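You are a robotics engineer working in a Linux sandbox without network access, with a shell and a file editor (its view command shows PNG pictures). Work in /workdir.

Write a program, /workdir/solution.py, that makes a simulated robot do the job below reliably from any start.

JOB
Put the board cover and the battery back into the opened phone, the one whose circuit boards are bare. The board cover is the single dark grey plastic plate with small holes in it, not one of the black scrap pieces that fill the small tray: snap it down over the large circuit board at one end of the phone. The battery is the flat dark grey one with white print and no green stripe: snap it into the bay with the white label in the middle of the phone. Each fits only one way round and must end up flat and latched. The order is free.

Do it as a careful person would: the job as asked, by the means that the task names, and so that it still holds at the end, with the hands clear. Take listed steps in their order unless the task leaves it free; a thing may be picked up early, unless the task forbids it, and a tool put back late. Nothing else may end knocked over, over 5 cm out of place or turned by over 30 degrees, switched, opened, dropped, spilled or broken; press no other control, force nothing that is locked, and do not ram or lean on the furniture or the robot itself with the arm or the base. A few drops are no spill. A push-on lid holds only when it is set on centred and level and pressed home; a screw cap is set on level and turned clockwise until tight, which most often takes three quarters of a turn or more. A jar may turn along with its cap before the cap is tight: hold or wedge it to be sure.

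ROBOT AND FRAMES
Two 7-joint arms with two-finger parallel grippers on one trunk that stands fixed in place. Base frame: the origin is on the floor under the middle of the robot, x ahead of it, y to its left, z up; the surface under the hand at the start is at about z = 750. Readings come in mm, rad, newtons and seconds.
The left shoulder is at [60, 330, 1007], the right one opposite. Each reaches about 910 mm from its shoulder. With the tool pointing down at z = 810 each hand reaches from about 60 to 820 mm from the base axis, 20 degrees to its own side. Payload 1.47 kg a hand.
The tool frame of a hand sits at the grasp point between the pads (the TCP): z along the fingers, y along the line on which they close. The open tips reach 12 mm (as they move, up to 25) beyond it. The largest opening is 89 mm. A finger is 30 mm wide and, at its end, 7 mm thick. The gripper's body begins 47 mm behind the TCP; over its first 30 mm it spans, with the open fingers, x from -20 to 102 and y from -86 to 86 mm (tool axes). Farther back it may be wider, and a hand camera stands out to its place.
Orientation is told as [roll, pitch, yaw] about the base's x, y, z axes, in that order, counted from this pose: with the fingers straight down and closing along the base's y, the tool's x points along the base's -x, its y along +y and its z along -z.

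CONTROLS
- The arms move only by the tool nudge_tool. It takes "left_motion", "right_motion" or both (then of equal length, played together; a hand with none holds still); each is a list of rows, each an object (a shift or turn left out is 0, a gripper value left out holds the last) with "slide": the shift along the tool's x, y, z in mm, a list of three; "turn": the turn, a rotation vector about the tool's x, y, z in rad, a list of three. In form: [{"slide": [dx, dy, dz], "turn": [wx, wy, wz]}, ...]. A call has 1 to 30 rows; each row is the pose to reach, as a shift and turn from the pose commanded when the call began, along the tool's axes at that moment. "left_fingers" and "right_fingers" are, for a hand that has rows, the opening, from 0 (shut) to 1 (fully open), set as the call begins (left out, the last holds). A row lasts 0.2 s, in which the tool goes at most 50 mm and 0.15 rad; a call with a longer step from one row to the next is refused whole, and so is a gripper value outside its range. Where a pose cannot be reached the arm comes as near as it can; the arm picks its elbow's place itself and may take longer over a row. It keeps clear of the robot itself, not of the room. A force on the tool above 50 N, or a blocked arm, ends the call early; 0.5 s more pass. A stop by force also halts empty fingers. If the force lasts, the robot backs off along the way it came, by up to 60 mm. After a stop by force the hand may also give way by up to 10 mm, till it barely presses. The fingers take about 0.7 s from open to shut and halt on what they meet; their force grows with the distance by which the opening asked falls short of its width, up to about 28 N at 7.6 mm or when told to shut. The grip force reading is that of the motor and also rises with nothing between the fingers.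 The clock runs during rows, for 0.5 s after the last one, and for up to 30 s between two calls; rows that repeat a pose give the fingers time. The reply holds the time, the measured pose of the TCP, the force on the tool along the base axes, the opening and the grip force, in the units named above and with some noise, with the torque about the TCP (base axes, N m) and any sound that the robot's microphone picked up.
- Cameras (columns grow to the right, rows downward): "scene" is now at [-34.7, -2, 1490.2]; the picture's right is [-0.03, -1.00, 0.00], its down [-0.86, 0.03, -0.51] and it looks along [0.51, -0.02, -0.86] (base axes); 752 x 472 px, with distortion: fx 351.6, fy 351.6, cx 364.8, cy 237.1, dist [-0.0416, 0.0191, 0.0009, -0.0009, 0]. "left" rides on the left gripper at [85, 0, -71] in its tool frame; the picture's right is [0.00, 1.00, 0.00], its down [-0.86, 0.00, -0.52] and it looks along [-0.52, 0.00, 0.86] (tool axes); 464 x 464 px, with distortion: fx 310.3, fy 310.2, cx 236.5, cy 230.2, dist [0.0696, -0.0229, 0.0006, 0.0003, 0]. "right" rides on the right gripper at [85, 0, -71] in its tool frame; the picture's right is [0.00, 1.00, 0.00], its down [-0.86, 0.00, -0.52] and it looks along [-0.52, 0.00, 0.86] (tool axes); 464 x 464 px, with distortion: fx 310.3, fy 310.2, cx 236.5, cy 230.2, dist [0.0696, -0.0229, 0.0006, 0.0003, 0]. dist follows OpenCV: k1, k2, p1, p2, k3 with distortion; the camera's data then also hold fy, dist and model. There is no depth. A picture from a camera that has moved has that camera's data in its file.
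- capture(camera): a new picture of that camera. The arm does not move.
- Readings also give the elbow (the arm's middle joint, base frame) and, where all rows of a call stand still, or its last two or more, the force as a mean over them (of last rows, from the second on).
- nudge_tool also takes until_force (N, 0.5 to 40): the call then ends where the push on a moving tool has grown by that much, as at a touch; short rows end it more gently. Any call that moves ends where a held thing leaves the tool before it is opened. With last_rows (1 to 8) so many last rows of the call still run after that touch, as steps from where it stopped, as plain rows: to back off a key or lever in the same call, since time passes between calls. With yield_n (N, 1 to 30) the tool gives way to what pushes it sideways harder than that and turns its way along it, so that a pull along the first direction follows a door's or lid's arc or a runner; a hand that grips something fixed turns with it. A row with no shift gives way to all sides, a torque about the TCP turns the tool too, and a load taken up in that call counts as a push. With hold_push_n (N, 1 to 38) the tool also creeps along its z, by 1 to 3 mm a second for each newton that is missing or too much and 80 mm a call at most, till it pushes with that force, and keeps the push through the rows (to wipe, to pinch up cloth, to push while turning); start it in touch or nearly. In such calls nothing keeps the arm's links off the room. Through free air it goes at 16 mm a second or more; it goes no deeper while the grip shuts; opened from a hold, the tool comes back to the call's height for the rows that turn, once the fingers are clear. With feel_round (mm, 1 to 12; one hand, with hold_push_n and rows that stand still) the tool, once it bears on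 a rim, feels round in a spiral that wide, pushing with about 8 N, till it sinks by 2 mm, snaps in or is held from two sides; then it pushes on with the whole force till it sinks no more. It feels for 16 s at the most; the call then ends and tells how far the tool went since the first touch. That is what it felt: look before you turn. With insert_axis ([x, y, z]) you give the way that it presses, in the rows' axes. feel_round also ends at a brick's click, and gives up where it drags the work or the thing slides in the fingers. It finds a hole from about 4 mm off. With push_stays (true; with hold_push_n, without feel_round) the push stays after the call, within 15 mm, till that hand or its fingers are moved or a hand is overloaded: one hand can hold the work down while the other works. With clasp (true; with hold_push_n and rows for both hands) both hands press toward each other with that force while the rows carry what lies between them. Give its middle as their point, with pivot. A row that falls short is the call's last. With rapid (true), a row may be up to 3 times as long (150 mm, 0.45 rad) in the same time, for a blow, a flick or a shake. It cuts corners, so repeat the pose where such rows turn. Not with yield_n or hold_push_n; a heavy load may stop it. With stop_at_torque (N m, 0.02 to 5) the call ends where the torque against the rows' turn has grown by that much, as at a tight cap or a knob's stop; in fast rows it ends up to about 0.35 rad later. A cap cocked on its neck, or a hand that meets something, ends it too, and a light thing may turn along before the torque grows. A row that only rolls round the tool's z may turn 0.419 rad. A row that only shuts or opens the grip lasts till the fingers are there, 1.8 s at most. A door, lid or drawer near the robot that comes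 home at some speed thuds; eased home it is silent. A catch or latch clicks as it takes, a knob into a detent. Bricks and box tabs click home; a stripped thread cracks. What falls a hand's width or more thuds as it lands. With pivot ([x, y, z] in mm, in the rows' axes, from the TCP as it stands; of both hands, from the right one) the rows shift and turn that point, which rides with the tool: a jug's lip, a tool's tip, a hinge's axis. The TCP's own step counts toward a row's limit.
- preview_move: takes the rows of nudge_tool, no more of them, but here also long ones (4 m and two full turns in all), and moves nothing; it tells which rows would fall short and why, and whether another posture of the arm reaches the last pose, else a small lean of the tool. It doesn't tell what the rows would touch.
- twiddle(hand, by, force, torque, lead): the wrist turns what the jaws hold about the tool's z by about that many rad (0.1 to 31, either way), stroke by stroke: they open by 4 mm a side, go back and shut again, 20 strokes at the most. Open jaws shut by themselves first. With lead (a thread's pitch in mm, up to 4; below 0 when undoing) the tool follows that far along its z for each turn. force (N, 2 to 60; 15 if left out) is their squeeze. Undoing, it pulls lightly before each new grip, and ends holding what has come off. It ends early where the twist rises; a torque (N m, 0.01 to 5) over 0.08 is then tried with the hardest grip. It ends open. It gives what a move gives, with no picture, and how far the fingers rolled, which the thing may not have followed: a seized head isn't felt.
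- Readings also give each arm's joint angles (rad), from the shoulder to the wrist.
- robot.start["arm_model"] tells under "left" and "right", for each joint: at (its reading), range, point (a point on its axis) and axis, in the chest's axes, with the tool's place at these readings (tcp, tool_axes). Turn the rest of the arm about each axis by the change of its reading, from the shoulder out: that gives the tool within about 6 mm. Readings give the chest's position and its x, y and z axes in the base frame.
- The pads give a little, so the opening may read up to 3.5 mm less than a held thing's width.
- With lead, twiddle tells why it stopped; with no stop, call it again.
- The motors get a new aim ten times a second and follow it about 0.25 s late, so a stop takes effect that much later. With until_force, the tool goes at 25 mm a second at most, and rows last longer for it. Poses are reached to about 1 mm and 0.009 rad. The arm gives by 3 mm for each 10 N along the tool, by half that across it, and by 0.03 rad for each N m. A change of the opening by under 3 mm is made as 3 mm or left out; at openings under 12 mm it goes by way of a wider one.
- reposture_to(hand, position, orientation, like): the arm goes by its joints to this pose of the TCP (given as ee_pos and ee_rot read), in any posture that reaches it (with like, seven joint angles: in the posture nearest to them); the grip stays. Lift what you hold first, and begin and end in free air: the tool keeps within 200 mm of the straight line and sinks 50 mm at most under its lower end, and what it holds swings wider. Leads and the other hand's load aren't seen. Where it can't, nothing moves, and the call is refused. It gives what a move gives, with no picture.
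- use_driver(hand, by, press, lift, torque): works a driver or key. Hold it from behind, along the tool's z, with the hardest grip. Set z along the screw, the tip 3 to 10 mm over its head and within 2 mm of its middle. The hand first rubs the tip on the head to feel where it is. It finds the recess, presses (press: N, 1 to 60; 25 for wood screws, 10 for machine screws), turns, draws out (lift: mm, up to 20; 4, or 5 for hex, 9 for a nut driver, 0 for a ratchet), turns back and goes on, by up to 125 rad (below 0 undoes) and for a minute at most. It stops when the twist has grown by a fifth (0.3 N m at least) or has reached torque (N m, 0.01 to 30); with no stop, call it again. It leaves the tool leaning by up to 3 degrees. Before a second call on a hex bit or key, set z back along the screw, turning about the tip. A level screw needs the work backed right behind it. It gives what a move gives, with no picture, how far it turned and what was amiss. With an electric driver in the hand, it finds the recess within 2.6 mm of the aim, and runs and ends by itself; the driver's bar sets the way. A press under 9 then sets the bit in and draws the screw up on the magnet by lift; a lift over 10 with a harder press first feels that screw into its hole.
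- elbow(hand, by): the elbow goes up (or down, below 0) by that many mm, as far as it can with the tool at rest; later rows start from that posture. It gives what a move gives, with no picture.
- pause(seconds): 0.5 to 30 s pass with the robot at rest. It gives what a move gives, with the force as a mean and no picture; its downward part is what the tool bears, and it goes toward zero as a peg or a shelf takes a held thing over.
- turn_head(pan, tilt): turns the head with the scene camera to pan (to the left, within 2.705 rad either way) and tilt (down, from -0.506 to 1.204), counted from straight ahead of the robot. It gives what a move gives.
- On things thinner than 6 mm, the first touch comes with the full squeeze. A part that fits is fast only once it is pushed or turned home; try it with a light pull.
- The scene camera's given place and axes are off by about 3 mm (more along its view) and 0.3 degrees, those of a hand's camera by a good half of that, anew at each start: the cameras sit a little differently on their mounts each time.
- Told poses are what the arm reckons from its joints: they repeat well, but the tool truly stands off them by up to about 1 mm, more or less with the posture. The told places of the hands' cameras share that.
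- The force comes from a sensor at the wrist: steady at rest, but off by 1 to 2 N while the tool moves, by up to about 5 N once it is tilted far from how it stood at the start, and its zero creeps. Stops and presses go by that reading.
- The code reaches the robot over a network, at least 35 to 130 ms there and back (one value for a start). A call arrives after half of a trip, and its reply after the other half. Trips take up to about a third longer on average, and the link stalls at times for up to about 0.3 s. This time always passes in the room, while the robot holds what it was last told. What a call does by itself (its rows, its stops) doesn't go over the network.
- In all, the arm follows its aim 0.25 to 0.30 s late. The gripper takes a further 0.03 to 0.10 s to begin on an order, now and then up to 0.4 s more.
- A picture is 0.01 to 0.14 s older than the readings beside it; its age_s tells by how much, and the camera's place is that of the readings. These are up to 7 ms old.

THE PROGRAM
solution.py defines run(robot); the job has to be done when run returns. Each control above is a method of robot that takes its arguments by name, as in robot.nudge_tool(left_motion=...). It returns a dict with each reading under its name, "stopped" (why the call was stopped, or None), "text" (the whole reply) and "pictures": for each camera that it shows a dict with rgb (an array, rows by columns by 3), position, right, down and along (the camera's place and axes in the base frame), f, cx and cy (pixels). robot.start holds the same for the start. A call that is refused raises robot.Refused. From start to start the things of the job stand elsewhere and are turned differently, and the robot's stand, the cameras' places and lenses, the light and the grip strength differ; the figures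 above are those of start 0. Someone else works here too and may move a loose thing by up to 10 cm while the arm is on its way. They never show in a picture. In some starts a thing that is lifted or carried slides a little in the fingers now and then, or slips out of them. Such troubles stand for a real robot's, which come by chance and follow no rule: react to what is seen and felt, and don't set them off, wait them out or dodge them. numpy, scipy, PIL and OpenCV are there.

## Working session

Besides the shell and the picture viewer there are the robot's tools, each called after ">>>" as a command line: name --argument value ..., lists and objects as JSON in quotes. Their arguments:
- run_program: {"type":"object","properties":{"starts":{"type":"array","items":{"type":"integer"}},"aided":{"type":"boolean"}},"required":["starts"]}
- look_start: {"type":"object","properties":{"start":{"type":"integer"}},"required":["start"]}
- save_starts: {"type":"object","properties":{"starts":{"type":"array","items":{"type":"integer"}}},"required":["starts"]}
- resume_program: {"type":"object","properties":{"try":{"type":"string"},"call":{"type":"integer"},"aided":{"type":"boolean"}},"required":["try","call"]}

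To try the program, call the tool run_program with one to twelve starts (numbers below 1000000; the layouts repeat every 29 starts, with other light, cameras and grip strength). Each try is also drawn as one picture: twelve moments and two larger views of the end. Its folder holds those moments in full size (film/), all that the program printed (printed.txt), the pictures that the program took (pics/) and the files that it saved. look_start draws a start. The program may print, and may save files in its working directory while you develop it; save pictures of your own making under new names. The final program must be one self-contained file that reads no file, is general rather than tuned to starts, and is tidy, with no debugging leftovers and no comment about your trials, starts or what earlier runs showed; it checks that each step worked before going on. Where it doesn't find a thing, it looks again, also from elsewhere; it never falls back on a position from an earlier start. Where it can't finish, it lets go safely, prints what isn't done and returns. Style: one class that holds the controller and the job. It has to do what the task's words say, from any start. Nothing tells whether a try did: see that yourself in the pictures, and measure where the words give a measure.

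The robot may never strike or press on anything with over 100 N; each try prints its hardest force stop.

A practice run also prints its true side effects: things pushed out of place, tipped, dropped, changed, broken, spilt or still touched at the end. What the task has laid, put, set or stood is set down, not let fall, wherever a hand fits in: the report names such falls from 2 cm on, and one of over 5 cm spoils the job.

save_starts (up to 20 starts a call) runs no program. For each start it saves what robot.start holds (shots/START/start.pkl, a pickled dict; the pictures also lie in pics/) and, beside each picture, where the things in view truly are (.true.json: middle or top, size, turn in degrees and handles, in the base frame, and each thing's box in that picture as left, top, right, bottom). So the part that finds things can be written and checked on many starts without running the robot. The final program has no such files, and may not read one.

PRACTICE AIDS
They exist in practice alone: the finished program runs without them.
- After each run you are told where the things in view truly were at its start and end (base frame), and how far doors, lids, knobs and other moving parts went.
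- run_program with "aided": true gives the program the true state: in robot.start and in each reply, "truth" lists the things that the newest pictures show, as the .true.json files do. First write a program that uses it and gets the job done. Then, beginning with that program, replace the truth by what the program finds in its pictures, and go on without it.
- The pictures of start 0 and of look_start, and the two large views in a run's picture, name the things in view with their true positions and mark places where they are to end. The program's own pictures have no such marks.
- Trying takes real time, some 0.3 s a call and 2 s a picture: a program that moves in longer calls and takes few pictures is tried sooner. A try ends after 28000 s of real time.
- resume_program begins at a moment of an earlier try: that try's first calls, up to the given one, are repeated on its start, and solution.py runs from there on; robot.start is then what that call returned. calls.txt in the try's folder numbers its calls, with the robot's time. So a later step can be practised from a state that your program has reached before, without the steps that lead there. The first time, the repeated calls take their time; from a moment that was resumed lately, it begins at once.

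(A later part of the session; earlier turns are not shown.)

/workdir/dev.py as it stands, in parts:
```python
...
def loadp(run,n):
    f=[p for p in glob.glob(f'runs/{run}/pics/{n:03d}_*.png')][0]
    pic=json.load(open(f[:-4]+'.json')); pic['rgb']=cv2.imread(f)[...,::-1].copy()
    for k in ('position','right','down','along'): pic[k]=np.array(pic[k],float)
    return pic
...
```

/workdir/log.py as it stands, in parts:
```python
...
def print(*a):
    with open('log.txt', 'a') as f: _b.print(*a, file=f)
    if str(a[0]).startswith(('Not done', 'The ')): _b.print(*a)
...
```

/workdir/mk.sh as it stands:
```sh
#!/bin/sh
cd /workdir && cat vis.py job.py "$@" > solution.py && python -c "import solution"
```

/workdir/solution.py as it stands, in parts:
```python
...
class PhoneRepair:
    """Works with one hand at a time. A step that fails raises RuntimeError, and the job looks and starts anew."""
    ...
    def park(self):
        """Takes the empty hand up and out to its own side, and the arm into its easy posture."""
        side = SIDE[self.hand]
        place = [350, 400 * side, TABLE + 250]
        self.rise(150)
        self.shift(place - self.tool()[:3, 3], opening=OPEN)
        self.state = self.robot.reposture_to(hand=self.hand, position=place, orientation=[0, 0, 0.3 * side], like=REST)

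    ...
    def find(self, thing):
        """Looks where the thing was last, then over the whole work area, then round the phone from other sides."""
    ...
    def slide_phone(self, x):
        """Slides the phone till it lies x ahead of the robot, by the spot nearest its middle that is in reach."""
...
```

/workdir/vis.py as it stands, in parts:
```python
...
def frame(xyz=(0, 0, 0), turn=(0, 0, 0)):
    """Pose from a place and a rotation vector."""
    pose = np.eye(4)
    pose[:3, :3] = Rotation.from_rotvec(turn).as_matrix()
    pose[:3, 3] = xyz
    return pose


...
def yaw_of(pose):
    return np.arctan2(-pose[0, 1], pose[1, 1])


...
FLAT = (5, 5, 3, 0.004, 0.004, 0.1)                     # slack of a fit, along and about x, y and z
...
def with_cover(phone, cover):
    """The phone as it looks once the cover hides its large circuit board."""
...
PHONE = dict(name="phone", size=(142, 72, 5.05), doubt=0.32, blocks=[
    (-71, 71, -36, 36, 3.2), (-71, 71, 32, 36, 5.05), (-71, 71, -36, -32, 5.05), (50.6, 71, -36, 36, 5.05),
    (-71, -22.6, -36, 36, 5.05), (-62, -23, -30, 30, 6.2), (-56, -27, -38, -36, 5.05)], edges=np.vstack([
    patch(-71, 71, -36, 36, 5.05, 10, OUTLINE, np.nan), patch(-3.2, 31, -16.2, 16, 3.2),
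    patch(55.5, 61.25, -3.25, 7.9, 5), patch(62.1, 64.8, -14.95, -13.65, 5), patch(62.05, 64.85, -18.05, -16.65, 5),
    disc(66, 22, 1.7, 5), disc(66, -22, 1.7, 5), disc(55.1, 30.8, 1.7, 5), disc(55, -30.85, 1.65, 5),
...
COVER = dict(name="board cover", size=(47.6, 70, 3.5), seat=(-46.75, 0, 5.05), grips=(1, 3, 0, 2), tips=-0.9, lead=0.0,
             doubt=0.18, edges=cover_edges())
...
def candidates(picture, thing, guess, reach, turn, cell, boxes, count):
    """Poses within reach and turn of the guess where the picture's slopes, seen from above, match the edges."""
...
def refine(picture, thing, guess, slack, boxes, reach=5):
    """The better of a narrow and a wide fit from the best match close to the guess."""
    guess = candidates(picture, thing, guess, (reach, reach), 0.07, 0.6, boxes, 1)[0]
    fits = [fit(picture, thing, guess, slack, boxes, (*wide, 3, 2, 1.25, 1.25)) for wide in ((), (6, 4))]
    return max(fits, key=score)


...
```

>>> run_program --starts '[29,59,89,119,149,179,209,239,269,299]'

```text
start 29: the program ran to its end; ended at 177 s after 123 calls; force stops 0; side effects: none; picture: runs/029_start29/film.png
truly, at the start (base frame, mm): opened phone middle [595.0, 83.0, 753.0], turned 116.0 degrees; curved tweezers middle [621.0, -230.0, 758.0], turned 138.0 degrees; curved tweezers leg middle [630.0, -229.0, 756.0], turned to -0.0 degrees (shut 0.0, open 6.0); metal spudger middle [631.0, -180.0, 754.0], turned -158.0 degrees; blue double brush middle [638.0, -153.0, 759.0], turned -63.0 degrees; old phone battery middle [490.0, -100.0, 753.0], turned 90.0 degrees; charger switch middle [625.0, -399.0, 770.0], slid to 0.0 (shut 0.0, open 14.0); speaker module middle [750.0, 330.0, 752.0], turned -90.0 degrees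; black board cover middle [490.0, 100.0, 752.0], turned 90.0 degrees; precision screwdriver middle [694.0, -93.0, 757.0], turned -144.0 degrees; battery charger middle [664.0, -434.0, 758.0], turned -90.0 degrees; green toothbrush middle [773.0, -304.0, 758.0], turned -13.0 degrees; flat wooden brush middle [761.0, -166.0, 754.0], turned -7.0 degrees; small speckled brush middle [786.0, -261.0, 753.0], turned 2.0 degrees; long maroon brush middle [780.0, -276.0, 755.0], turned 0.0 degrees; red screwdriver middle [806.0, -245.0, 757.0], turned 8.0 degrees
truly, at the end (base frame, mm): opened phone middle [597.0, 83.0, 753.0], turned 116.0 degrees; new phone battery middle [500.0, -550.0, 753.0], turned -78.0 degrees; charger switch middle [625.0, -399.0, 770.0], slid to 0.0 (shut 0.0, open 14.0); steel parts dish middle [510.0, -670.0, 771.0], turned -90.0 degrees; battery charger middle [664.0, -434.0, 758.0], turned -90.0 degrees; curved tweezers middle [621.0, -230.0, 758.0], turned 138.0 degrees; curved tweezers leg middle [630.0, -229.0, 756.0], turned to -0.0 degrees (shut 0.0, open 6.0); metal spudger middle [631.0, -180.0, 754.0], turned -158.0 degrees; blue double brush middle [638.0, -153.0, 759.0], turned -63.0 degrees
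truly, parts that move: curved tweezers leg turns from 0 (shut) to 6 (open) degrees: -0 at the start, -0 to -0 on the way, -0 at the end; charger switch slides from 0 (shut) to 14 (open) mm: 0 at the start, 0 to 0 on the way, 0 at the end; screwdriver swivel turns from 0 (shut) to 360 (open) degrees: 0 at the start, 0 to 0 on the way, 0 at the end; phone power key slides from 0 (shut) to 1 (open) mm: -0 at the start, -0 to -0 on the way, -0 at the end; long volume key slides from 0 (shut) to 1 (open) mm: -0 at the start, -0 to -0 on the way, -0 at the end; straight tweezers leg turns from 0 (shut) to 8 (open) degrees: -0 at the start, -0 to -0 on the way, -0 at the end; broad tweezers leg turns from 0 (shut) to 4 (open) degrees: -0 at the start, -0 to -0 on the way, -0 at the end
The board cover is latched in the phone.
The battery is latched in the phone.

start 59: the program ran to its end; ended at 273 s after 216 calls; force stops 0; side effects: none; picture: runs/029_start59/film.png
truly, at the start (base frame, mm): opened phone middle [670.0, -10.0, 753.0], turned -78.0 degrees; curved tweezers middle [671.0, -280.0, 758.0], turned 138.0 degrees; curved tweezers leg middle [680.0, -279.0, 756.0], turned to -0.0 degrees (shut 0.0, open 6.0); metal spudger middle [681.0, -230.0, 754.0], turned -158.0 degrees; blue double brush middle [688.0, -203.0, 759.0], turned -63.0 degrees; charger switch middle [675.0, -449.0, 770.0], slid to 0.0 (shut 0.0, open 14.0); old phone battery middle [540.0, -150.0, 753.0], turned 90.0 degrees; black board cover middle [540.0, 50.0, 752.0], turned 90.0 degrees; battery charger middle [714.0, -484.0, 758.0], turned -90.0 degrees; long volume key middle [624.0, 29.0, 754.0], slid to -0.0 (shut 0.0, open 1.0); precision screwdriver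 middle [744.0, -143.0, 757.0], turned -144.0 degrees; green toothbrush middle [823.0, -354.0, 758.0], turned -13.0 degrees; small speckled brush middle [836.0, -311.0, 753.0], turned 2.0 degrees; long maroon brush middle [830.0, -326.0, 755.0], turned 0.0 degrees; flat wooden brush middle [811.0, -216.0, 754.0], turned -7.0 degrees; red screwdriver middle [856.0, -295.0, 757.0], turned 8.0 degrees
truly, at the end (base frame, mm): opened phone middle [644.0, 1.0, 753.0], turned -72.0 degrees; new phone battery middle [550.0, -600.0, 753.0], turned -78.0 degrees; charger switch middle [675.0, -449.0, 770.0], slid to 0.0 (shut 0.0, open 14.0); curved tweezers middle [671.0, -280.0, 758.0], turned 138.0 degrees; curved tweezers leg middle [680.0, -279.0, 756.0], turned to -0.0 degrees (shut 0.0, open 6.0); metal spudger middle [681.0, -230.0, 754.0], turned -158.0 degrees; battery charger middle [714.0, -484.0, 758.0], turned -90.0 degrees
truly, parts that move: curved tweezers leg turns from 0 (shut) to 6 (open) degrees: -0 at the start, -0 to -0 on the way, -0 at the end; charger switch slides from 0 (shut) to 14 (open) mm: 0 at the start, 0 to 0 on the way, 0 at the end; long volume key slides from 0 (shut) to 1 (open) mm: -0 at the start, -0 to -0 on the way, -0 at the end; screwdriver swivel turns from 0 (shut) to 360 (open) degrees: 0 at the start, 0 to 0 on the way, 0 at the end; phone power key slides from 0 (shut) to 1 (open) mm: -0 at the start, -0 to -0 on the way, -0 at the end; straight tweezers leg turns from 0 (shut) to 8 (open) degrees: -0 at the start, -0 to -0 on the way, -0 at the end; broad tweezers leg turns from 0 (shut) to 4 (open) degrees: -0 at the start, -0 to -0 on the way, -0 at the end
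The board cover is latched in the phone.
Setback: the battery slipped out of the fingers
Setback: the battery slipped out of the fingers
Setback: the battery slipped out of the fingers
Setback: the battery slipped out of the fingers
Setback: the battery slipped out of the fingers
The battery is latched in the phone.

start 89: the program ran to its end; ended at 289 s after 238 calls; force stops 0; side effects: none; picture: runs/029_start89/film.png
truly, at the start (base frame, mm): opened phone middle [625.0, 9.0, 753.0], turned -86.0 degrees; black board cover middle [540.0, 100.0, 752.0], turned 90.0 degrees; long volume key middle [585.0, 54.0, 754.0], slid to -0.0 (shut 0.0, open 1.0); phone power key middle [586.0, 38.0, 754.0], slid to -0.0 (shut 0.0, open 1.0); old phone battery middle [540.0, -100.0, 753.0], turned 90.0 degrees; white back cover middle [768.0, 96.0, 754.0], turned 136.0 degrees; speaker module middle [800.0, 330.0, 752.0], turned -90.0 degrees; curved tweezers middle [671.0, -230.0, 758.0], turned 138.0 degrees; metal spudger middle [681.0, -180.0, 754.0], turned -158.0 degrees; curved tweezers leg middle [680.0, -229.0, 756.0], turned to -0.0 degrees (shut 0.0, open 6.0); blue double brush middle [688.0, -153.0, 759.0], turned -63.0 degrees; precision screwdriver middle [744.0, -93.0, 757.0], turned -144.0 degrees; screwdriver swivel middle [800.0, -52.0, 758.0], turned to 0.0 degrees (shut 0.0, open 360.0); blue wiping cloth middle [876.0, 34.0, 770.0], its own corners [[853.0, 100.0, 751.0], [816.0, 3.0, 751.0], [905.0, -33.0, 782.0], [939.0, 63.0, 782.0]], 94% lying open; bottle cap middle [889.0, -75.0, 901.0], turned -90.0 degrees; alcohol bottle middle [889.0, -75.0, 850.0], turned -90.0 degrees
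truly, at the end (base frame, mm): opened phone middle [627.0, 10.0, 753.0], turned -87.0 degrees; new phone battery middle [550.0, -550.0, 753.0], turned -78.0 degrees; charger switch middle [675.0, -399.0, 770.0], slid to 0.0 (shut 0.0, open 14.0); steel parts dish middle [560.0, -670.0, 771.0], turned -90.0 degrees; battery charger middle [714.0, -434.0, 758.0], turned -90.0 degrees; curved tweezers middle [671.0, -230.0, 758.0], turned 138.0 degrees; curved tweezers leg middle [680.0, -229.0, 756.0], turned to -0.0 degrees (shut 0.0, open 6.0)
truly, parts that move: long volume key slides from 0 (shut) to 1 (open) mm: -0 at the start, -0 to -0 on the way, -0 at the end; phone power key slides from 0 (shut) to 1 (open) mm: -0 at the start, -0 to -0 on the way, -0 at the end; curved tweezers leg turns from 0 (shut) to 6 (open) degrees: -0 at the start, -0 to -0 on the way, -0 at the end; screwdriver swivel turns from 0 (shut) to 360 (open) degrees: 0 at the start, 0 to 0 on the way, 0 at the end; straight tweezers leg turns from 0 (shut) to 8 (open) degrees: -0 at the start, -0 to -0 on the way, -0 at the end; charger switch slides from 0 (shut) to 14 (open) mm: 0 at the start, 0 to 0 on the way, 0 at the end; broad tweezers leg turns from 0 (shut) to 4 (open) degrees: -0 at the start, -0 to -0 on the way, -0 at the end
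Setback: the board cover slipped out of the fingers
Setback: the board cover slipped out of the fingers
The board cover is latched in the phone.
Setback: the battery slipped out of the fingers
Setback: the battery slipped out of the fingers
Setback: the battery slipped out of the fingers
The battery is latched in the phone.

start 119: the program ran to its end; ended at 243 s after 190 calls; force stops 0; side effects: none; picture: runs/029_start119/film.png
truly, at the start (base frame, mm): opened phone middle [651.0, 53.0, 753.0], turned 94.0 degrees; metal spudger middle [681.0, -180.0, 754.0], turned -158.0 degrees; curved tweezers leg middle [680.0, -229.0, 756.0], turned to -0.0 degrees (shut 0.0, open 6.0); curved tweezers middle [671.0, -230.0, 758.0], turned 138.0 degrees; blue double brush middle [688.0, -153.0, 759.0], turned -63.0 degrees; old phone battery middle [540.0, -100.0, 753.0], turned 90.0 degrees; precision screwdriver middle [744.0, -93.0, 757.0], turned -144.0 degrees; charger switch middle [675.0, -399.0, 770.0], slid to 0.0 (shut 0.0, open 14.0); flat wooden brush middle [811.0, -166.0, 754.0], turned -7.0 degrees; black board cover middle [540.0, 100.0, 752.0], turned 90.0 degrees; big yellow screwdriver middle [870.0, -147.0, 758.0], turned -6.0 degrees; small speckled brush middle [836.0, -261.0, 753.0], turned 2.0 degrees; red screwdriver middle [856.0, -245.0, 757.0], turned 8.0 degrees; broad tweezers leg middle [837.0, -232.0, 756.0], turned to -0.0 degrees (shut 0.0, open 4.0); screwdriver swivel middle [800.0, -52.0, 758.0], turned to 0.0 degrees (shut 0.0, open 360.0); bottle cap middle [889.0, -75.0, 901.0], turned -90.0 degrees
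truly, at the end (base frame, mm): opened phone middle [655.0, 51.0, 753.0], turned 94.0 degrees; new phone battery middle [550.0, -550.0, 753.0], turned -78.0 degrees; charger switch middle [675.0, -399.0, 770.0], slid to 0.0 (shut 0.0, open 14.0); steel parts dish middle [560.0, -670.0, 771.0], turned -90.0 degrees; battery charger middle [714.0, -434.0, 758.0], turned -90.0 degrees; curved tweezers middle [671.0, -230.0, 758.0], turned 138.0 degrees; curved tweezers leg middle [680.0, -229.0, 756.0], turned to -0.0 degrees (shut 0.0, open 6.0)
truly, parts that move: curved tweezers leg turns from 0 (shut) to 6 (open) degrees: -0 at the start, -0 to -0 on the way, -0 at the end; charger switch slides from 0 (shut) to 14 (open) mm: 0 at the start, 0 to 0 on the way, 0 at the end; broad tweezers leg turns from 0 (shut) to 4 (open) degrees: -0 at the start, -0 to -0 on the way, -0 at the end; screwdriver swivel turns from 0 (shut) to 360 (open) degrees: 0 at the start, 0 to 0 on the way, 0 at the end; phone power key slides from 0 (shut) to 1 (open) mm: -0 at the start, -0 to -0 on the way, -0 at the end; long volume key slides from 0 (shut) to 1 (open) mm: -0 at the start, -0 to -0 on the way, -0 at the end; straight tweezers leg turns from 0 (shut) to 8 (open) degrees: -0 at the start, -0 to -0 on the way, -0 at the end
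The board cover is latched in the phone.
Setback: the battery slipped out of the fingers
Setback: the battery slipped out of the fingers
Setback: the battery slipped out of the fingers
Setback: the battery slipped out of the fingers
The battery is latched in the phone.

start 149: the program ran to its end; ended at 241 s after 185 calls; force stops 0; side effects: none; picture: runs/029_start149/film.png
truly, at the start (base frame, mm): opened phone middle [507.0, -65.0, 753.0], turned -177.0 degrees; old phone battery middle [490.0, -150.0, 753.0], turned 90.0 degrees; black board cover middle [490.0, 50.0, 752.0], turned 90.0 degrees; curved tweezers middle [622.0, -280.0, 758.0], turned 138.0 degrees; curved tweezers leg middle [631.0, -279.0, 756.0], turned to -0.0 degrees (shut 0.0, open 6.0); metal spudger middle [631.0, -230.0, 754.0], turned -158.0 degrees; blue double brush middle [638.0, -202.0, 759.0], turned -63.0 degrees; long volume key middle [553.0, -26.0, 754.0], slid to -0.0 (shut 0.0, open 1.0); battery charger middle [664.0, -484.0, 758.0], turned -90.0 degrees; precision screwdriver middle [694.0, -143.0, 757.0], turned -144.0 degrees; white back cover middle [718.0, 46.0, 754.0], turned 136.0 degrees; new phone battery middle [500.0, -600.0, 753.0], turned -78.0 degrees; flat wooden brush middle [762.0, -216.0, 754.0], turned -7.0 degrees; green toothbrush middle [773.0, -353.0, 758.0], turned -13.0 degrees; small speckled brush middle [786.0, -311.0, 753.0], turned 2.0 degrees; long maroon brush middle [781.0, -326.0, 755.0], turned 0.0 degrees
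truly, at the end (base frame, mm): opened phone middle [513.0, -66.0, 753.0], turned -177.0 degrees; new phone battery middle [500.0, -600.0, 753.0], turned -78.0 degrees; charger switch middle [625.0, -449.0, 770.0], slid to 0.0 (shut 0.0, open 14.0); curved tweezers middle [622.0, -280.0, 758.0], turned 138.0 degrees; curved tweezers leg middle [631.0, -279.0, 756.0], turned to -0.0 degrees (shut 0.0, open 6.0); battery charger middle [664.0, -484.0, 758.0], turned -90.0 degrees; metal spudger middle [631.0, -230.0, 754.0], turned -158.0 degrees; blue double brush middle [638.0, -202.0, 759.0], turned -63.0 degrees; steel parts dish middle [510.0, -720.0, 771.0], turned -90.0 degrees; old phone battery middle [499.0, -67.0, 756.0], turned -177.0 degrees
truly, parts that move: curved tweezers leg turns from 0 (shut) to 6 (open) degrees: -0 at the start, -0 to -0 on the way, -0 at the end; long volume key slides from 0 (shut) to 1 (open) mm: -0 at the start, -0 to -0 on the way, -0 at the end; screwdriver swivel turns from 0 (shut) to 360 (open) degrees: 0 at the start, 0 to 0 on the way, 0 at the end; straight tweezers leg turns from 0 (shut) to 8 (open) degrees: -0 at the start, -0 to -0 on the way, -0 at the end; phone power key slides from 0 (shut) to 1 (open) mm: -0 at the start, -0 to -0 on the way, -0 at the end; broad tweezers leg turns from 0 (shut) to 4 (open) degrees: -0 at the start, -0 to -0 on the way, -0 at the end; charger switch slides from 0 (shut) to 14 (open) mm: 0 at the start, 0 to 0 on the way, 0 at the end
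Setback: the board cover slipped out of the fingers
Setback: the board cover slipped out of the fingers
The board cover is latched in the phone.
Setback: the battery slipped out of the fingers
The battery is latched in the phone.

start 179: the program ran to its end; ended at 207 s after 153 calls; force stops 0; side effects: none; picture: runs/029_start179/film.png
truly, at the start (base frame, mm): opened phone middle [664.0, 36.0, 753.0], turned 90.0 degrees; black board cover middle [540.0, 100.0, 752.0], turned 90.0 degrees; old phone battery middle [540.0, -100.0, 753.0], turned 90.0 degrees; metal spudger middle [681.0, -180.0, 754.0], turned -158.0 degrees; curved tweezers middle [671.0, -230.0, 758.0], turned 138.0 degrees; curved tweezers leg middle [680.0, -229.0, 756.0], turned to -0.0 degrees (shut 0.0, open 6.0); blue double brush middle [688.0, -153.0, 759.0], turned -63.0 degrees; precision screwdriver middle [744.0, -93.0, 757.0], turned -144.0 degrees
truly, at the end (base frame, mm): opened phone middle [666.0, 35.0, 753.0], turned 90.0 degrees; new phone battery middle [550.0, -550.0, 753.0], turned -78.0 degrees; charger switch middle [675.0, -399.0, 770.0], slid to 0.0 (shut 0.0, open 14.0); steel parts dish middle [560.0, -670.0, 771.0], turned -90.0 degrees; battery charger middle [714.0, -434.0, 758.0], turned -90.0 degrees; curved tweezers middle [671.0, -230.0, 758.0], turned 138.0 degrees; curved tweezers leg middle [680.0, -229.0, 756.0], turned to -0.0 degrees (shut 0.0, open 6.0)
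truly, parts that move: curved tweezers leg turns from 0 (shut) to 6 (open) degrees: -0 at the start, -0 to -0 on the way, -0 at the end; screwdriver swivel turns from 0 (shut) to 360 (open) degrees: 0 at the start, 0 to 0 on the way, 0 at the end; phone power key slides from 0 (shut) to 1 (open) mm: -0 at the start, -0 to -0 on the way, -0 at the end; long volume key slides from 0 (shut) to 1 (open) mm: -0 at the start, -0 to -0 on the way, -0 at the end; straight tweezers leg turns from 0 (shut) to 8 (open) degrees: -0 at the start, -0 to -0 on the way, -0 at the end; broad tweezers leg turns from 0 (shut) to 4 (open) degrees: -0 at the start, -0 to -0 on the way, -0 at the end; charger switch slides from 0 (shut) to 14 (open) mm: 0 at the start, 0 to 0 on the way, 0 at the end
Setback: the board cover slipped out of the fingers
Setback: the board cover has shifted in the fingers
The board cover is latched in the phone.
The battery is latched in the phone.

start 209: the program ran to its end; ended at 189 s after 133 calls; force stops 0; side effects: phone was pushed out of place; picture: runs/029_start209/film.png
truly, at the start (base frame, mm): opened phone middle [656.0, 54.0, 753.0], turned 0.0 degrees; curved tweezers middle [721.0, -180.0, 758.0], turned 138.0 degrees; curved tweezers leg middle [731.0, -179.0, 756.0], turned to -0.0 degrees (shut 0.0, open 6.0); metal spudger middle [731.0, -130.0, 754.0], turned -158.0 degrees; blue double brush middle [738.0, -103.0, 759.0], turned -63.0 degrees; old phone battery middle [590.0, -50.0, 753.0], turned 90.0 degrees; charger switch middle [725.0, -349.0, 770.0], slid to 0.0 (shut 0.0, open 14.0); battery charger middle [764.0, -384.0, 758.0], turned -90.0 degrees; precision screwdriver middle [794.0,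 -43.0, 757.0], turned -144.0 degrees; green toothbrush middle [873.0, -254.0, 758.0], turned -13.0 degrees; black board cover middle [590.0, 150.0, 752.0], turned 90.0 degrees; small speckled brush middle [886.0, -211.0, 753.0], turned 2.0 degrees; flat wooden brush middle [861.0, -116.0, 754.0], turned -7.0 degrees; long maroon brush middle [881.0, -226.0, 755.0], turned 0.0 degrees; red screwdriver middle [906.0, -195.0, 757.0], turned 8.0 degrees; broad tweezers leg middle [887.0, -182.0, 756.0], turned to -0.0 degrees (shut 0.0, open 4.0)
truly, at the end (base frame, mm): opened phone middle [699.0, 13.0, 753.0], turned 5.0 degrees; new phone battery middle [600.0, -500.0, 753.0], turned -78.0 degrees; steel parts dish middle [610.0, -620.0, 771.0], turned -90.0 degrees; charger switch middle [725.0, -349.0, 770.0], slid to 0.0 (shut 0.0, open 14.0)
truly, parts that move: curved tweezers leg turns from 0 (shut) to 6 (open) degrees: -0 at the start, -0 to -0 on the way, -0 at the end; charger switch slides from 0 (shut) to 14 (open) mm: 0 at the start, 0 to 0 on the way, 0 at the end; broad tweezers leg turns from 0 (shut) to 4 (open) degrees: -0 at the start, -0 to -0 on the way, -0 at the end; long volume key slides from 0 (shut) to 1 (open) mm: -0 at the start, -0 to -0 on the way, -0 at the end; screwdriver swivel turns from 0 (shut) to 360 (open) degrees: 0 at the start, 0 to 0 on the way, 0 at the end; straight tweezers leg turns from 0 (shut) to 8 (open) degrees: -0 at the start, -0 to -0 on the way, -0 at the end; phone power key slides from 0 (shut) to 1 (open) mm: -0 at the start, -0 to -0 on the way, -0 at the end
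The board cover is latched in the phone.
The battery is latched in the phone.

start 239: the program ran to its end; ended at 155 s after 109 calls; force stops 0; side effects: none; picture: runs/029_start239/film.png
truly, at the start (base frame, mm): opened phone middle [568.0, 115.0, 753.0], turned -92.0 degrees; black board cover middle [490.0, 150.0, 752.0], turned 90.0 degrees; long volume key middle [533.0, 164.0, 754.0], slid to -0.0 (shut 0.0, open 1.0); phone power key middle [532.0, 148.0, 754.0], slid to -0.0 (shut 0.0, open 1.0); old phone battery middle [490.0, -50.0, 753.0], turned 90.0 degrees; metal spudger middle [631.0, -130.0, 754.0], turned -158.0 degrees; curved tweezers middle [621.0, -180.0, 758.0], turned 138.0 degrees; curved tweezers leg middle [631.0, -179.0, 756.0], turned to -0.0 degrees (shut 0.0, open 6.0); blue double brush middle [638.0, -103.0, 759.0], turned -63.0 degrees; white back cover middle [718.0, 146.0, 754.0], turned 136.0 degrees; speaker module middle [750.0, 380.0, 752.0], turned -90.0 degrees; charger switch middle [625.0, -349.0, 770.0], slid to 0.0 (shut 0.0, open 14.0); precision screwdriver middle [694.0, -43.0, 757.0], turned -144.0 degrees; battery charger middle [664.0, -384.0, 758.0], turned -90.0 degrees; flat wooden brush middle [761.0, -116.0, 754.0], turned -7.0 degrees; screwdriver swivel middle [750.0, -2.0, 758.0], turned to 0.0 degrees (shut 0.0, open 360.0)
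truly, at the end (base frame, mm): opened phone middle [641.0, 52.0, 753.0], turned -91.0 degrees; new phone battery middle [500.0, -500.0, 753.0], turned -78.0 degrees; steel parts dish middle [510.0, -620.0, 771.0], turned -90.0 degrees; charger switch middle [625.0, -349.0, 770.0], slid to 0.0 (shut 0.0, open 14.0); battery charger middle [664.0, -384.0, 758.0], turned -90.0 degrees; curved tweezers middle [621.0, -180.0, 758.0], turned 138.0 degrees; curved tweezers leg middle [630.0, -179.0, 756.0], turned to -0.0 degrees (shut 0.0, open 6.0)
truly, parts that move: long volume key slides from 0 (shut) to 1 (open) mm: -0 at the start, -0 to -0 on the way, -0 at the end; phone power key slides from 0 (shut) to 1 (open) mm: -0 at the start, -0 to -0 on the way, -0 at the end; curved tweezers leg turns from 0 (shut) to 6 (open) degrees: -0 at the start, -0 to -0 on the way, -0 at the end; charger switch slides from 0 (shut) to 14 (open) mm: 0 at the start, 0 to 0 on the way, 0 at the end; screwdriver swivel turns from 0 (shut) to 360 (open) degrees: 0 at the start, 0 to 0 on the way, 0 at the end; straight tweezers leg turns from 0 (shut) to 8 (open) degrees: -0 at the start, -0 to -0 on the way, -0 at the end; broad tweezers leg turns from 0 (shut) to 4 (open) degrees: -0 at the start, -0 to -0 on the way, -0 at the end
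The board cover is latched in the phone.
The battery is latched in the phone.

start 269: the program ran to its end; ended at 183 s after 137 calls; force stops 0; side effects: none; picture: runs/029_start269/film.png
truly, at the start (base frame, mm): opened phone middle [659.0, 33.0, 753.0], turned 177.0 degrees; black board cover middle [590.0, 100.0, 752.0], turned 90.0 degrees; old phone battery middle [590.0, -100.0, 753.0], turned 90.0 degrees; curved tweezers middle [721.0, -230.0, 758.0], turned 138.0 degrees; curved tweezers leg middle [730.0, -229.0, 756.0], turned to -0.0 degrees (shut 0.0, open 6.0); metal spudger middle [731.0, -180.0, 754.0], turned -158.0 degrees; charger switch middle [725.0, -399.0, 770.0], slid to 0.0 (shut 0.0, open 14.0); blue double brush middle [738.0, -153.0, 759.0], turned -63.0 degrees; battery charger middle [764.0, -434.0, 758.0], turned -90.0 degrees; new phone battery middle [600.0, -550.0, 753.0], turned -78.0 degrees; precision screwdriver middle [794.0, -93.0, 757.0], turned -144.0 degrees; white back cover middle [818.0, 96.0, 754.0], turned 136.0 degrees; green toothbrush middle [873.0, -304.0, 758.0], turned -13.0 degrees; small speckled brush middle [886.0, -261.0, 753.0], turned 2.0 degrees; flat wooden brush middle [861.0, -166.0, 754.0], turned -7.0 degrees; long maroon brush middle [880.0, -276.0, 755.0], turned 0.0 degrees
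truly, at the end (base frame, mm): opened phone middle [571.0, 12.0, 753.0], turned 178.0 degrees; new phone battery middle [600.0, -550.0, 753.0], turned -78.0 degrees; charger switch middle [725.0, -399.0, 770.0], slid to 0.0 (shut 0.0, open 14.0); steel parts dish middle [610.0, -670.0, 771.0], turned -90.0 degrees
truly, parts that move: curved tweezers leg turns from 0 (shut) to 6 (open) degrees: -0 at the start, -0 to -0 on the way, -0 at the end; charger switch slides from 0 (shut) to 14 (open) mm: 0 at the start, 0 to 0 on the way, 0 at the end; screwdriver swivel turns from 0 (shut) to 360 (open) degrees: 0 at the start, 0 to 0 on the way, 0 at the end; straight tweezers leg turns from 0 (shut) to 8 (open) degrees: -0 at the start, -0 to -0 on the way, -0 at the end; long volume key slides from 0 (shut) to 1 (open) mm: -0 at the start, -0 to -0 on the way, -0 at the end; phone power key slides from 0 (shut) to 1 (open) mm: -0 at the start, -0 to -0 on the way, -0 at the end; broad tweezers leg turns from 0 (shut) to 4 (open) degrees: -0 at the start, -0 to -0 on the way, -0 at the end
The board cover is latched in the phone.
Setback: the battery slipped out of the fingers
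The battery is latched in the phone.

start 299: the program ran to its end; ended at 243 s after 193 calls; force stops 0; side effects: none; picture: runs/029_start299/film.png
truly, at the start (base frame, mm): opened phone middle [602.0, 55.0, 753.0], turned 1.0 degrees; black board cover middle [490.0, 150.0, 752.0], turned 90.0 degrees; old phone battery middle [490.0, -50.0, 753.0], turned 90.0 degrees; long volume key middle [555.0, 18.0, 754.0], slid to -0.0 (shut 0.0, open 1.0); metal spudger middle [631.0, -130.0, 754.0], turned -158.0 degrees; curved tweezers middle [622.0, -180.0, 758.0], turned 138.0 degrees; curved tweezers leg middle [631.0, -179.0, 756.0], turned to -0.0 degrees (shut 0.0, open 6.0); blue double brush middle [638.0, -102.0, 759.0], turned -63.0 degrees; white back cover middle [718.0, 146.0, 754.0], turned 136.0 degrees; precision screwdriver middle [694.0, -43.0, 757.0], turned -144.0 degrees; speaker module middle [750.0, 380.0, 752.0], turned -90.0 degrees; charger switch middle [625.0, -349.0, 770.0], slid to 0.0 (shut 0.0, open 14.0); flat wooden brush middle [762.0, -116.0, 754.0], turned -7.0 degrees; screwdriver swivel middle [750.0, -2.0, 758.0], turned to 0.0 degrees (shut 0.0, open 360.0); bottle cap middle [839.0, -25.0, 901.0], turned -90.0 degrees; big yellow screwdriver middle [820.0, -96.0, 758.0], turned -5.0 degrees
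truly, at the end (base frame, mm): opened phone middle [550.0, 77.0, 753.0], turned 0.0 degrees; new phone battery middle [500.0, -500.0, 753.0], turned -78.0 degrees; steel parts dish middle [510.0, -620.0, 771.0], turned -90.0 degrees; charger switch middle [625.0, -349.0, 770.0], slid to 0.0 (shut 0.0, open 14.0); battery charger middle [664.0, -384.0, 758.0], turned -90.0 degrees; curved tweezers middle [622.0, -180.0, 758.0], turned 138.0 degrees; curved tweezers leg middle [631.0, -179.0, 756.0], turned to -0.0 degrees (shut 0.0, open 6.0); black board cover middle [503.0, 77.0, 757.0], turned 0.0 degrees
truly, parts that move: long volume key slides from 0 (shut) to 1 (open) mm: -0 at the start, -0 to -0 on the way, -0 at the end; curved tweezers leg turns from 0 (shut) to 6 (open) degrees: -0 at the start, -0 to -0 on the way, -0 at the end; charger switch slides from 0 (shut) to 14 (open) mm: 0 at the start, 0 to 0 on the way, 0 at the end; screwdriver swivel turns from 0 (shut) to 360 (open) degrees: 0 at the start, 0 to 0 on the way, 0 at the end; phone power key slides from 0 (shut) to 1 (open) mm: -0 at the start, -0 to -0 on the way, -0 at the end; straight tweezers leg turns from 0 (shut) to 8 (open) degrees: -0 at the start, -0 to -0 on the way, -0 at the end
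Setback: the fingers do not meet the table beside the board cover
Setback: the board cover slipped out of the fingers
The board cover is latched in the phone.
Setback: the battery slipped out of the fingers
Setback: the battery slipped out of the fingers
The battery is latched in the phone.
```

View /workdir/runs/029_start209/film.png

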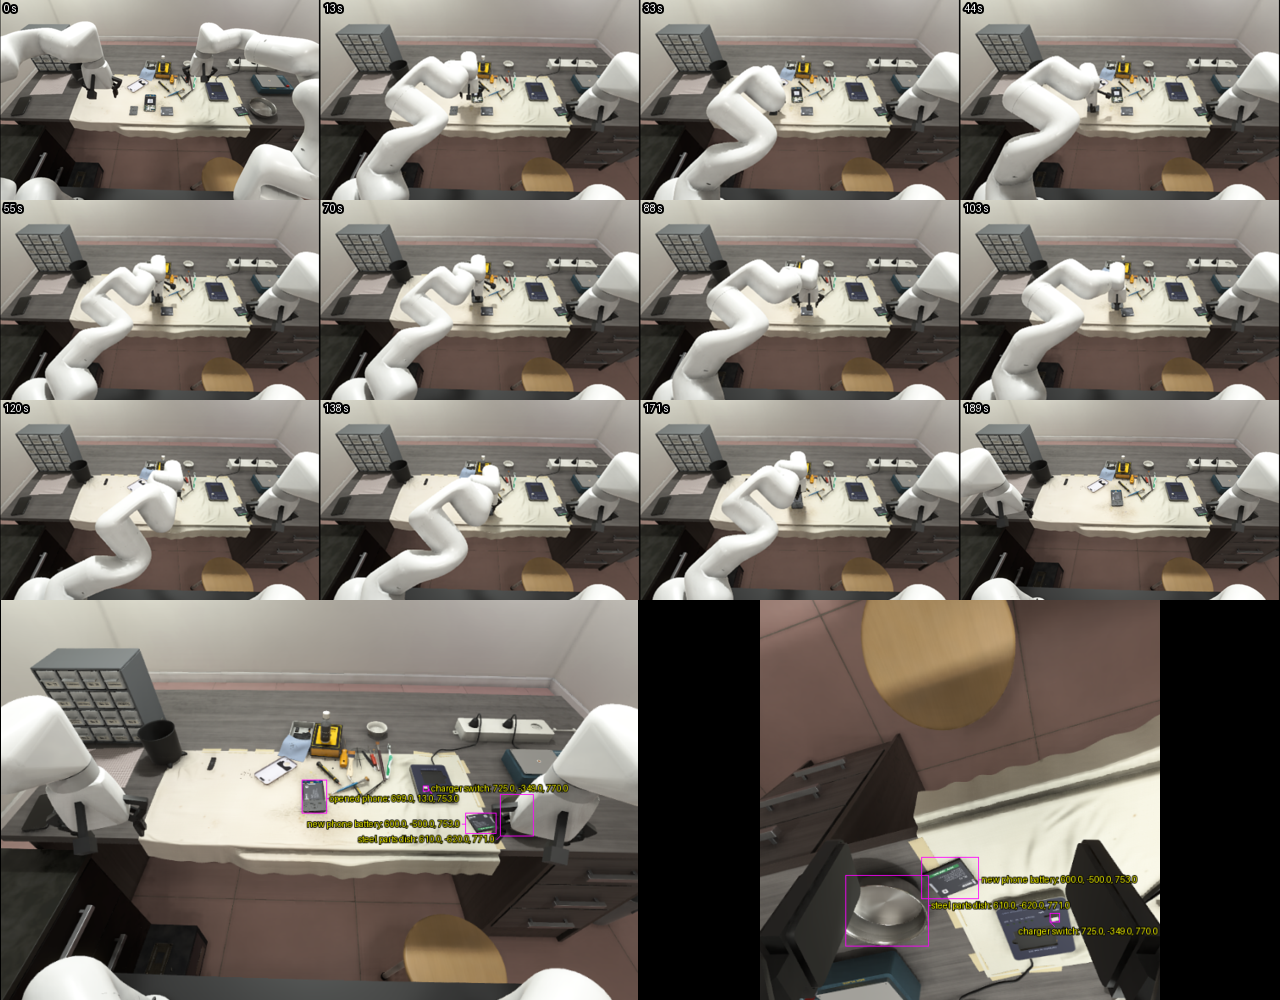

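```bash
cd /workdir && cat > track.py <<'EOF'
import sys
from dev import loadp
import glob, os
from vis import *
run = sys.argv[1]
times = {int(l.split()[0]): l.split()[1] for l in open(f'runs/{run}/calls.txt')}
for p in sorted(glob.glob(f'runs/{run}/pics/*.png')):
    n = int(os.path.basename(p)[:3])
    if n == 0 or 'scene' in p: continue
    pic = loadp(run, n)
    along = pic['along']; c = pic['position'] + along * (750 - pic['position'][2]) / along[2]
    best = None
    for thing in (PHONE, with_cover(PHONE, COVER)):
        for g in candidates(pic, thing, frame(c), (130, 130), np.pi, 2.0, [], 1):
            f = refine(pic, thing, g, FLAT, [])
            if best is None or f['proof'] > best['proof']: best = f
    print(n, times.get(n), os.path.basename(p)[4:5], 'cam', np.round(pic['position']), 'phone', np.round(best['pose'][:3, 3], 1), round(np.degrees(yaw_of(best['pose'])), 1), 'proof', round(best['proof'], 2), flush=True)
EOF
python track.py 029_start209
```

```text
7 9.3 l cam [ 435.    0. 1092.] phone [652.6  52.6 749. ] -0.4 proof 0.7
11 13.2 l cam [568.  54. 887.] phone [725.5  12.7 749.8] 4.2 proof 0.76
17 18.3 l cam [ 435.   -0. 1092.] phone [724.4  12.1 749.1] 4.3 proof 0.69
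22 27.2 l cam [501. 148. 887.] phone [587.1 195.3 745.1] 90.1 proof 0.3
28 38.3 l cam [672. 148. 857.] phone [591.  197.1 745.8] 90.1 proof 0.29
34 46.7 l cam [676. 150. 845.] phone [572.4 160.7 749.8] -36.4 proof -0.04
44 59.9 l cam [684. -76. 862.] phone [728.1  11.8 750. ] 4.4 proof 0.29
47 65.2 l cam [687. -76. 856.] phone [728.1  11.9 749.8] 4.4 proof 0.3
50 72.2 l cam [687. -76. 851.] phone [728.1  12.3 750. ] 4.0 proof 0.43
53 74.9 l cam [688. -76. 871.] phone [727.7  11.6 750.8] 4.2 proof 0.57
62 84.7 l cam [686. -76. 871.] phone [728.8  11.4 750.1] 4.3 proof 0.58
68 89.7 l cam [698. -56. 887.] phone [728.8  11.1 750.3] 4.2 proof 0.66
74 96.8 l cam [4.340e+02 1.000e+00 1.091e+03] phone [724.7  11.6 749.6] 4.2 proof 0.5
78 104.6 l cam [500. -51. 886.] phone [704.1  10.7 749.7] 4.0 proof -0.08
83 108.2 l cam [606.  29. 886.] phone [725.9  12.2 750.2] 4.2 proof 0.74
97 133.6 l cam [606.  30. 887.] phone [676.   12.  750.3] 4.7 proof 0.68
102 141.7 l cam [502. -50. 886.] phone [675.7  12.4 749.6] 4.7 proof 0.6
109 148.9 l cam [568.  27. 853.] phone [620.1 -45.6 750. ] 8.0 proof -0.02
115 160.6 l cam [571.  30. 843.] phone [620.5 -45.3 749.9] 7.5 proof -0.08
125 168.8 l cam [771.  21. 860.] phone [680.3  14.3 750.1] 4.6 proof 0.16
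127 172.1 l cam [775.  21. 854.] phone [680.2  14.2 750.2] 4.7 proof 0.33
130 179.9 l cam [776.  21. 847.] phone [681.   14.2 749.9] 4.5 proof 0.41
133 188.6 l cam [775.  21. 871.] phone [681.1  14.2 750. ] 4.5 proof 0.36
140 None l cam [780.  20. 872.] phone [681.2  14.2 749.9] 4.5 proof 0.35
145 None l cam [765.  20. 888.] phone [681.3  14.1 750.2] 4.5 proof 0.33
```

```bash
cd /workdir && for r in 027_start26 025_start26 025_start10 027_start21; do echo == $r; grep -E "fit phone.*True|slide_phone|draw_phone" runs/$r/log.txt | awk '{print $1,$2,$3,$4,$8}' | uniq | awk 'BEGIN{p=-99} /fit/{x=$3; gsub(/[\[,]/,"",x); if ((x-p)^2>25) print; p=x; next} {print}'; done; for s in 59 239 269 299; do (python track.py 029_start$s > /tmp/t$s.txt &) ; done; sleep 100; for s in 59 239 269 299; do echo == $s; awk '$NF>0.4' /tmp/t$s.txt | sed 's/cam .*phone//' | head -40; done
```

```text
== 027_start26
fit phone [640.55, 20.93, -10.6]
[10] slide_phone 735  
fit phone [718.93, 20.46, -11.14]
[146] slide_phone 663.4202533605556  
fit phone [675.5, 19.08, -10.76]
[224] slide_phone 701.5460090641566  
== 025_start26
fit phone [640.74, 20.8, -10.59]
[10] draw_phone -108.86303229973248  
fit phone [739.45, 19.8, -12.3]
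[137] draw_phone 83.94677007531048  
fit phone [672.98, 19.51, -11.53]
[288] draw_phone -63.94677007531048  
== 025_start10
fit phone [588.08, -7.94, 171.92]
[14] draw_phone -160.88364812235466  
fit phone [698.59, -8.11, 173.09]
[77] draw_phone 71.18116730001051  
fit phone [635.48, -7.0, 173.55]
[230] draw_phone -51.181167300010515  
== 027_start21
fit phone [586.64, 10.97, -169.1]
[15] slide_phone 735  
fit phone [732.63, 11.05, -169.49]
[70] slide_phone 625.0811577855627  
fit phone [629.47, 10.89, -169.07]
[225] slide_phone 712.6926619143804  
== 59
8 8.8 l  [668.9 -10.8 752.9] -77.9 proof 0.73
12 12.6 l  [640.5   1.  751.9] -72.0 proof 0.76
18 17.5 l  [ 6.404e+02 -4.000e-01  7.530e+02] -71.9 proof 0.73
23 26.0 l  [6.406e+02 6.000e-01 7.526e+02] -72.0 proof 0.52
53 74.6 l  [6.406e+02 2.000e-01 7.525e+02] -72.3 proof 0.66
57 76.1 l  [6.401e+02 7.000e-01 7.532e+02] -72.1 proof 0.69
66 87.3 l  [6.413e+02 2.000e-01 7.524e+02] -71.9 proof 0.72
72 92.3 l  [641.3   0.  752.3] -72.0 proof 0.74
78 103.2 l  [ 6.418e+02 -2.000e-01  7.531e+02] -72.0 proof 0.65
109 140.5 r  [6.424e+02 7.000e-01 7.497e+02] -72.0 proof 0.73
140 176.7 r  [643.4  -2.9 749.4] -72.0 proof 0.63
163 203.2 r  [6.417e+02 4.000e-01 7.499e+02] -72.0 proof 0.74
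== 239
8 9.4 l  [564.8 116.2 754.1] -91.8 proof 0.77
12 13.0 l  [625.7  64.4 754.7] -90.8 proof 0.48
18 17.9 l  [636.1  55.1 754.7] -90.5 proof 0.73
35 43.1 l  [486.5 199.7 749.3] 90.3 proof 0.45
52 71.3 l  [642.8  52.  754.8] -90.3 proof 0.56
56 73.5 l  [643.3  52.6 755.8] -90.2 proof 0.62
64 85.1 l  [643.9  52.2 754.9] -90.7 proof 0.71
70 91.6 l  [644.   52.4 754.9] -90.7 proof 0.72
76 100.6 l  [636.9  54.2 754.8] -90.7 proof 0.59
118 None l  [642.5  56.6 755. ] -90.7 proof 0.44
== 269
8 8.8 l  [658.   33.5 752.1] 177.3 proof 0.76
12 12.7 l  [567.2  13.8 753.1] 177.6 proof 0.66
17 16.7 l  [567.4  13.8 753.3] 177.6 proof 0.67
23 23.6 l  [566.8  13.8 752. ] 177.6 proof 0.77
27 26.3 l  [567.4  13.6 753.1] 177.6 proof 0.77
33 31.7 l  [566.8  14.2 753.2] 177.5 proof 0.76
38 43.0 l  [567.5  13.8 752.7] 177.6 proof 0.68
69 88.0 l  [568.5  14.  753.6] 177.0 proof 0.62
72 89.5 l  [568.9  14.1 754.3] 177.2 proof 0.66
81 103.3 l  [569.9  13.3 753.1] 177.5 proof 0.72
87 114.8 l  [570.2  13.4 753.2] 177.5 proof 0.76
94 123.2 l  [568.4  13.7 753.3] 177.6 proof 0.7
119 153.3 l  [569.4  12.3 753.5] 177.6 proof 0.76
124 159.2 l  [569.4  11.9 753.3] 177.5 proof 0.62
== 299
8 9.7 l  [600.3  56.4 750.5] 0.8 proof 0.73
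12 13.2 l  [547.3  79.7 751.5] 0.5 proof 0.74
18 18.0 l  [546.1  79.9 750.4] 0.5 proof 0.75
23 26.7 l  [547.7  80.  751.1] 0.5 proof 0.52
39 42.1 l  [547.6  76.9 751.4] 0.5 proof 0.76
43 51.5 l  [547.3  77.1 751.1] 0.5 proof 0.69
49 58.0 l  [546.1  78.8 751.6] 0.5 proof 0.66
56 66.6 l  [546.3  78.8 751.4] 0.5 proof 0.64
67 81.9 l  [544.7  79.5 753.1] 1.0 proof 0.63
72 88.8 l  [544.6  79.7 752.7] 1.0 proof 0.75
80 95.5 l  [542.9  78.1 752.2] 0.7 proof 0.44
98 121.0 l  [545.9  78.9 751.4] 0.2 proof 0.42
101 125.8 l  [545.8  79.1 751.8] 0.2 proof 0.58
110 139.4 l  [546.8  77.8 751.6] 0.5 proof 0.62
116 148.4 l  [546.9  77.4 751.5] 0.6 proof 0.67
122 155.6 l  [547.2  79.1 750.8] 0.4 proof 0.62
154 192.6 l  [548.2  76.2 751.3] 0.5 proof 0.6
158 196.7 l  [547.8  76.4 751.4] 0.5 proof 0.61
```

```bash
cd /workdir && cp solution.py final_v1.py && cat > exp3.py <<'EOF'


# ---- practice only: slide the phone and see where it ends ----
WAYS = [-30]
def run(robot):
    s = PhoneRepair(robot)
    s.park(); s.hand = 'left'
    s.find(s.phone); s.find(COVER); s.find(s.phone)
    x = s.places['phone'][0, 3]
    print('The phone is at', s.places['phone'][:3, 3], yaw_of(s.places['phone']))
    for way in WAYS:
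        s.slide_phone(x + way)
        s.find(s.phone); print('The phone is at', s.places['phone'][:3, 3], yaw_of(s.places['phone']))
    s.park()
EOF
./mk.sh log.py exp3.py
```

```text
(no output)
```

>>> run_program --starts '[209]'

```text
start 209: the program ran to its end; ended at 49 s after 41 calls; force stops 0; side effects: none; picture: runs/030_start209/film.png
truly, at the start (base frame, mm): opened phone middle [656.0, 54.0, 753.0], turned 0.0 degrees; curved tweezers middle [721.0, -180.0, 758.0], turned 138.0 degrees; curved tweezers leg middle [731.0, -179.0, 756.0], turned to -0.0 degrees (shut 0.0, open 6.0); metal spudger middle [731.0, -130.0, 754.0], turned -158.0 degrees; blue double brush middle [738.0, -103.0, 759.0], turned -63.0 degrees; old phone battery middle [590.0, -50.0, 753.0], turned 90.0 degrees; charger switch middle [725.0, -349.0, 770.0], slid to 0.0 (shut 0.0, open 14.0); battery charger middle [764.0, -384.0, 758.0], turned -90.0 degrees; precision screwdriver middle [794.0, -43.0, 757.0], turned -144.0 degrees; green toothbrush middle [873.0, -254.0, 758.0], turned -13.0 degrees; black board cover middle [590.0, 150.0, 752.0], turned 90.0 degrees; small speckled brush middle [886.0, -211.0, 753.0], turned 2.0 degrees; flat wooden brush middle [861.0, -116.0, 754.0], turned -7.0 degrees; long maroon brush middle [881.0, -226.0, 755.0], turned 0.0 degrees; red screwdriver middle [906.0, -195.0, 757.0], turned 8.0 degrees; broad tweezers leg middle [887.0, -182.0, 756.0], turned to -0.0 degrees (shut 0.0, open 4.0)
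truly, at the end (base frame, mm): opened phone middle [630.0, 53.0, 753.0], turned 0.0 degrees; new phone battery middle [600.0, -500.0, 753.0], turned -78.0 degrees; steel parts dish middle [610.0, -620.0, 771.0], turned -90.0 degrees; black board cover middle [590.0, 150.0, 752.0], turned 90.0 degrees; charger switch middle [725.0, -349.0, 770.0], slid to 0.0 (shut 0.0, open 14.0)
truly, parts that move: curved tweezers leg turns from 0 (shut) to 6 (open) degrees: -0 at the start, -0 to -0 on the way, -0 at the end; charger switch slides from 0 (shut) to 14 (open) mm: 0 at the start, 0 to 0 on the way, 0 at the end; broad tweezers leg turns from 0 (shut) to 4 (open) degrees: -0 at the start, -0 to -0 on the way, -0 at the end; long volume key slides from 0 (shut) to 1 (open) mm: -0 at the start, -0 to -0 on the way, -0 at the end; screwdriver swivel turns from 0 (shut) to 360 (open) degrees: 0 at the start, 0 to 0 on the way, 0 at the end; phone power key slides from 0 (shut) to 1 (open) mm: -0 at the start, -0 to -0 on the way, -0 at the end; straight tweezers leg turns from 0 (shut) to 8 (open) degrees: -0 at the start, -0 to -0 on the way, -0 at the end
The phone is at [653.26911647  52.85481105 750.        ] -0.006443973308834619
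The phone is at [627.04354352  52.32342541 750.        ] -2.0543770400674085e-06
```

```bash
cd /workdir && sed -i 's/^WAYS = .*/WAYS = [-75, 3]/' exp3.py && ./mk.sh log.py exp3.py
```

```text
(no output)
```

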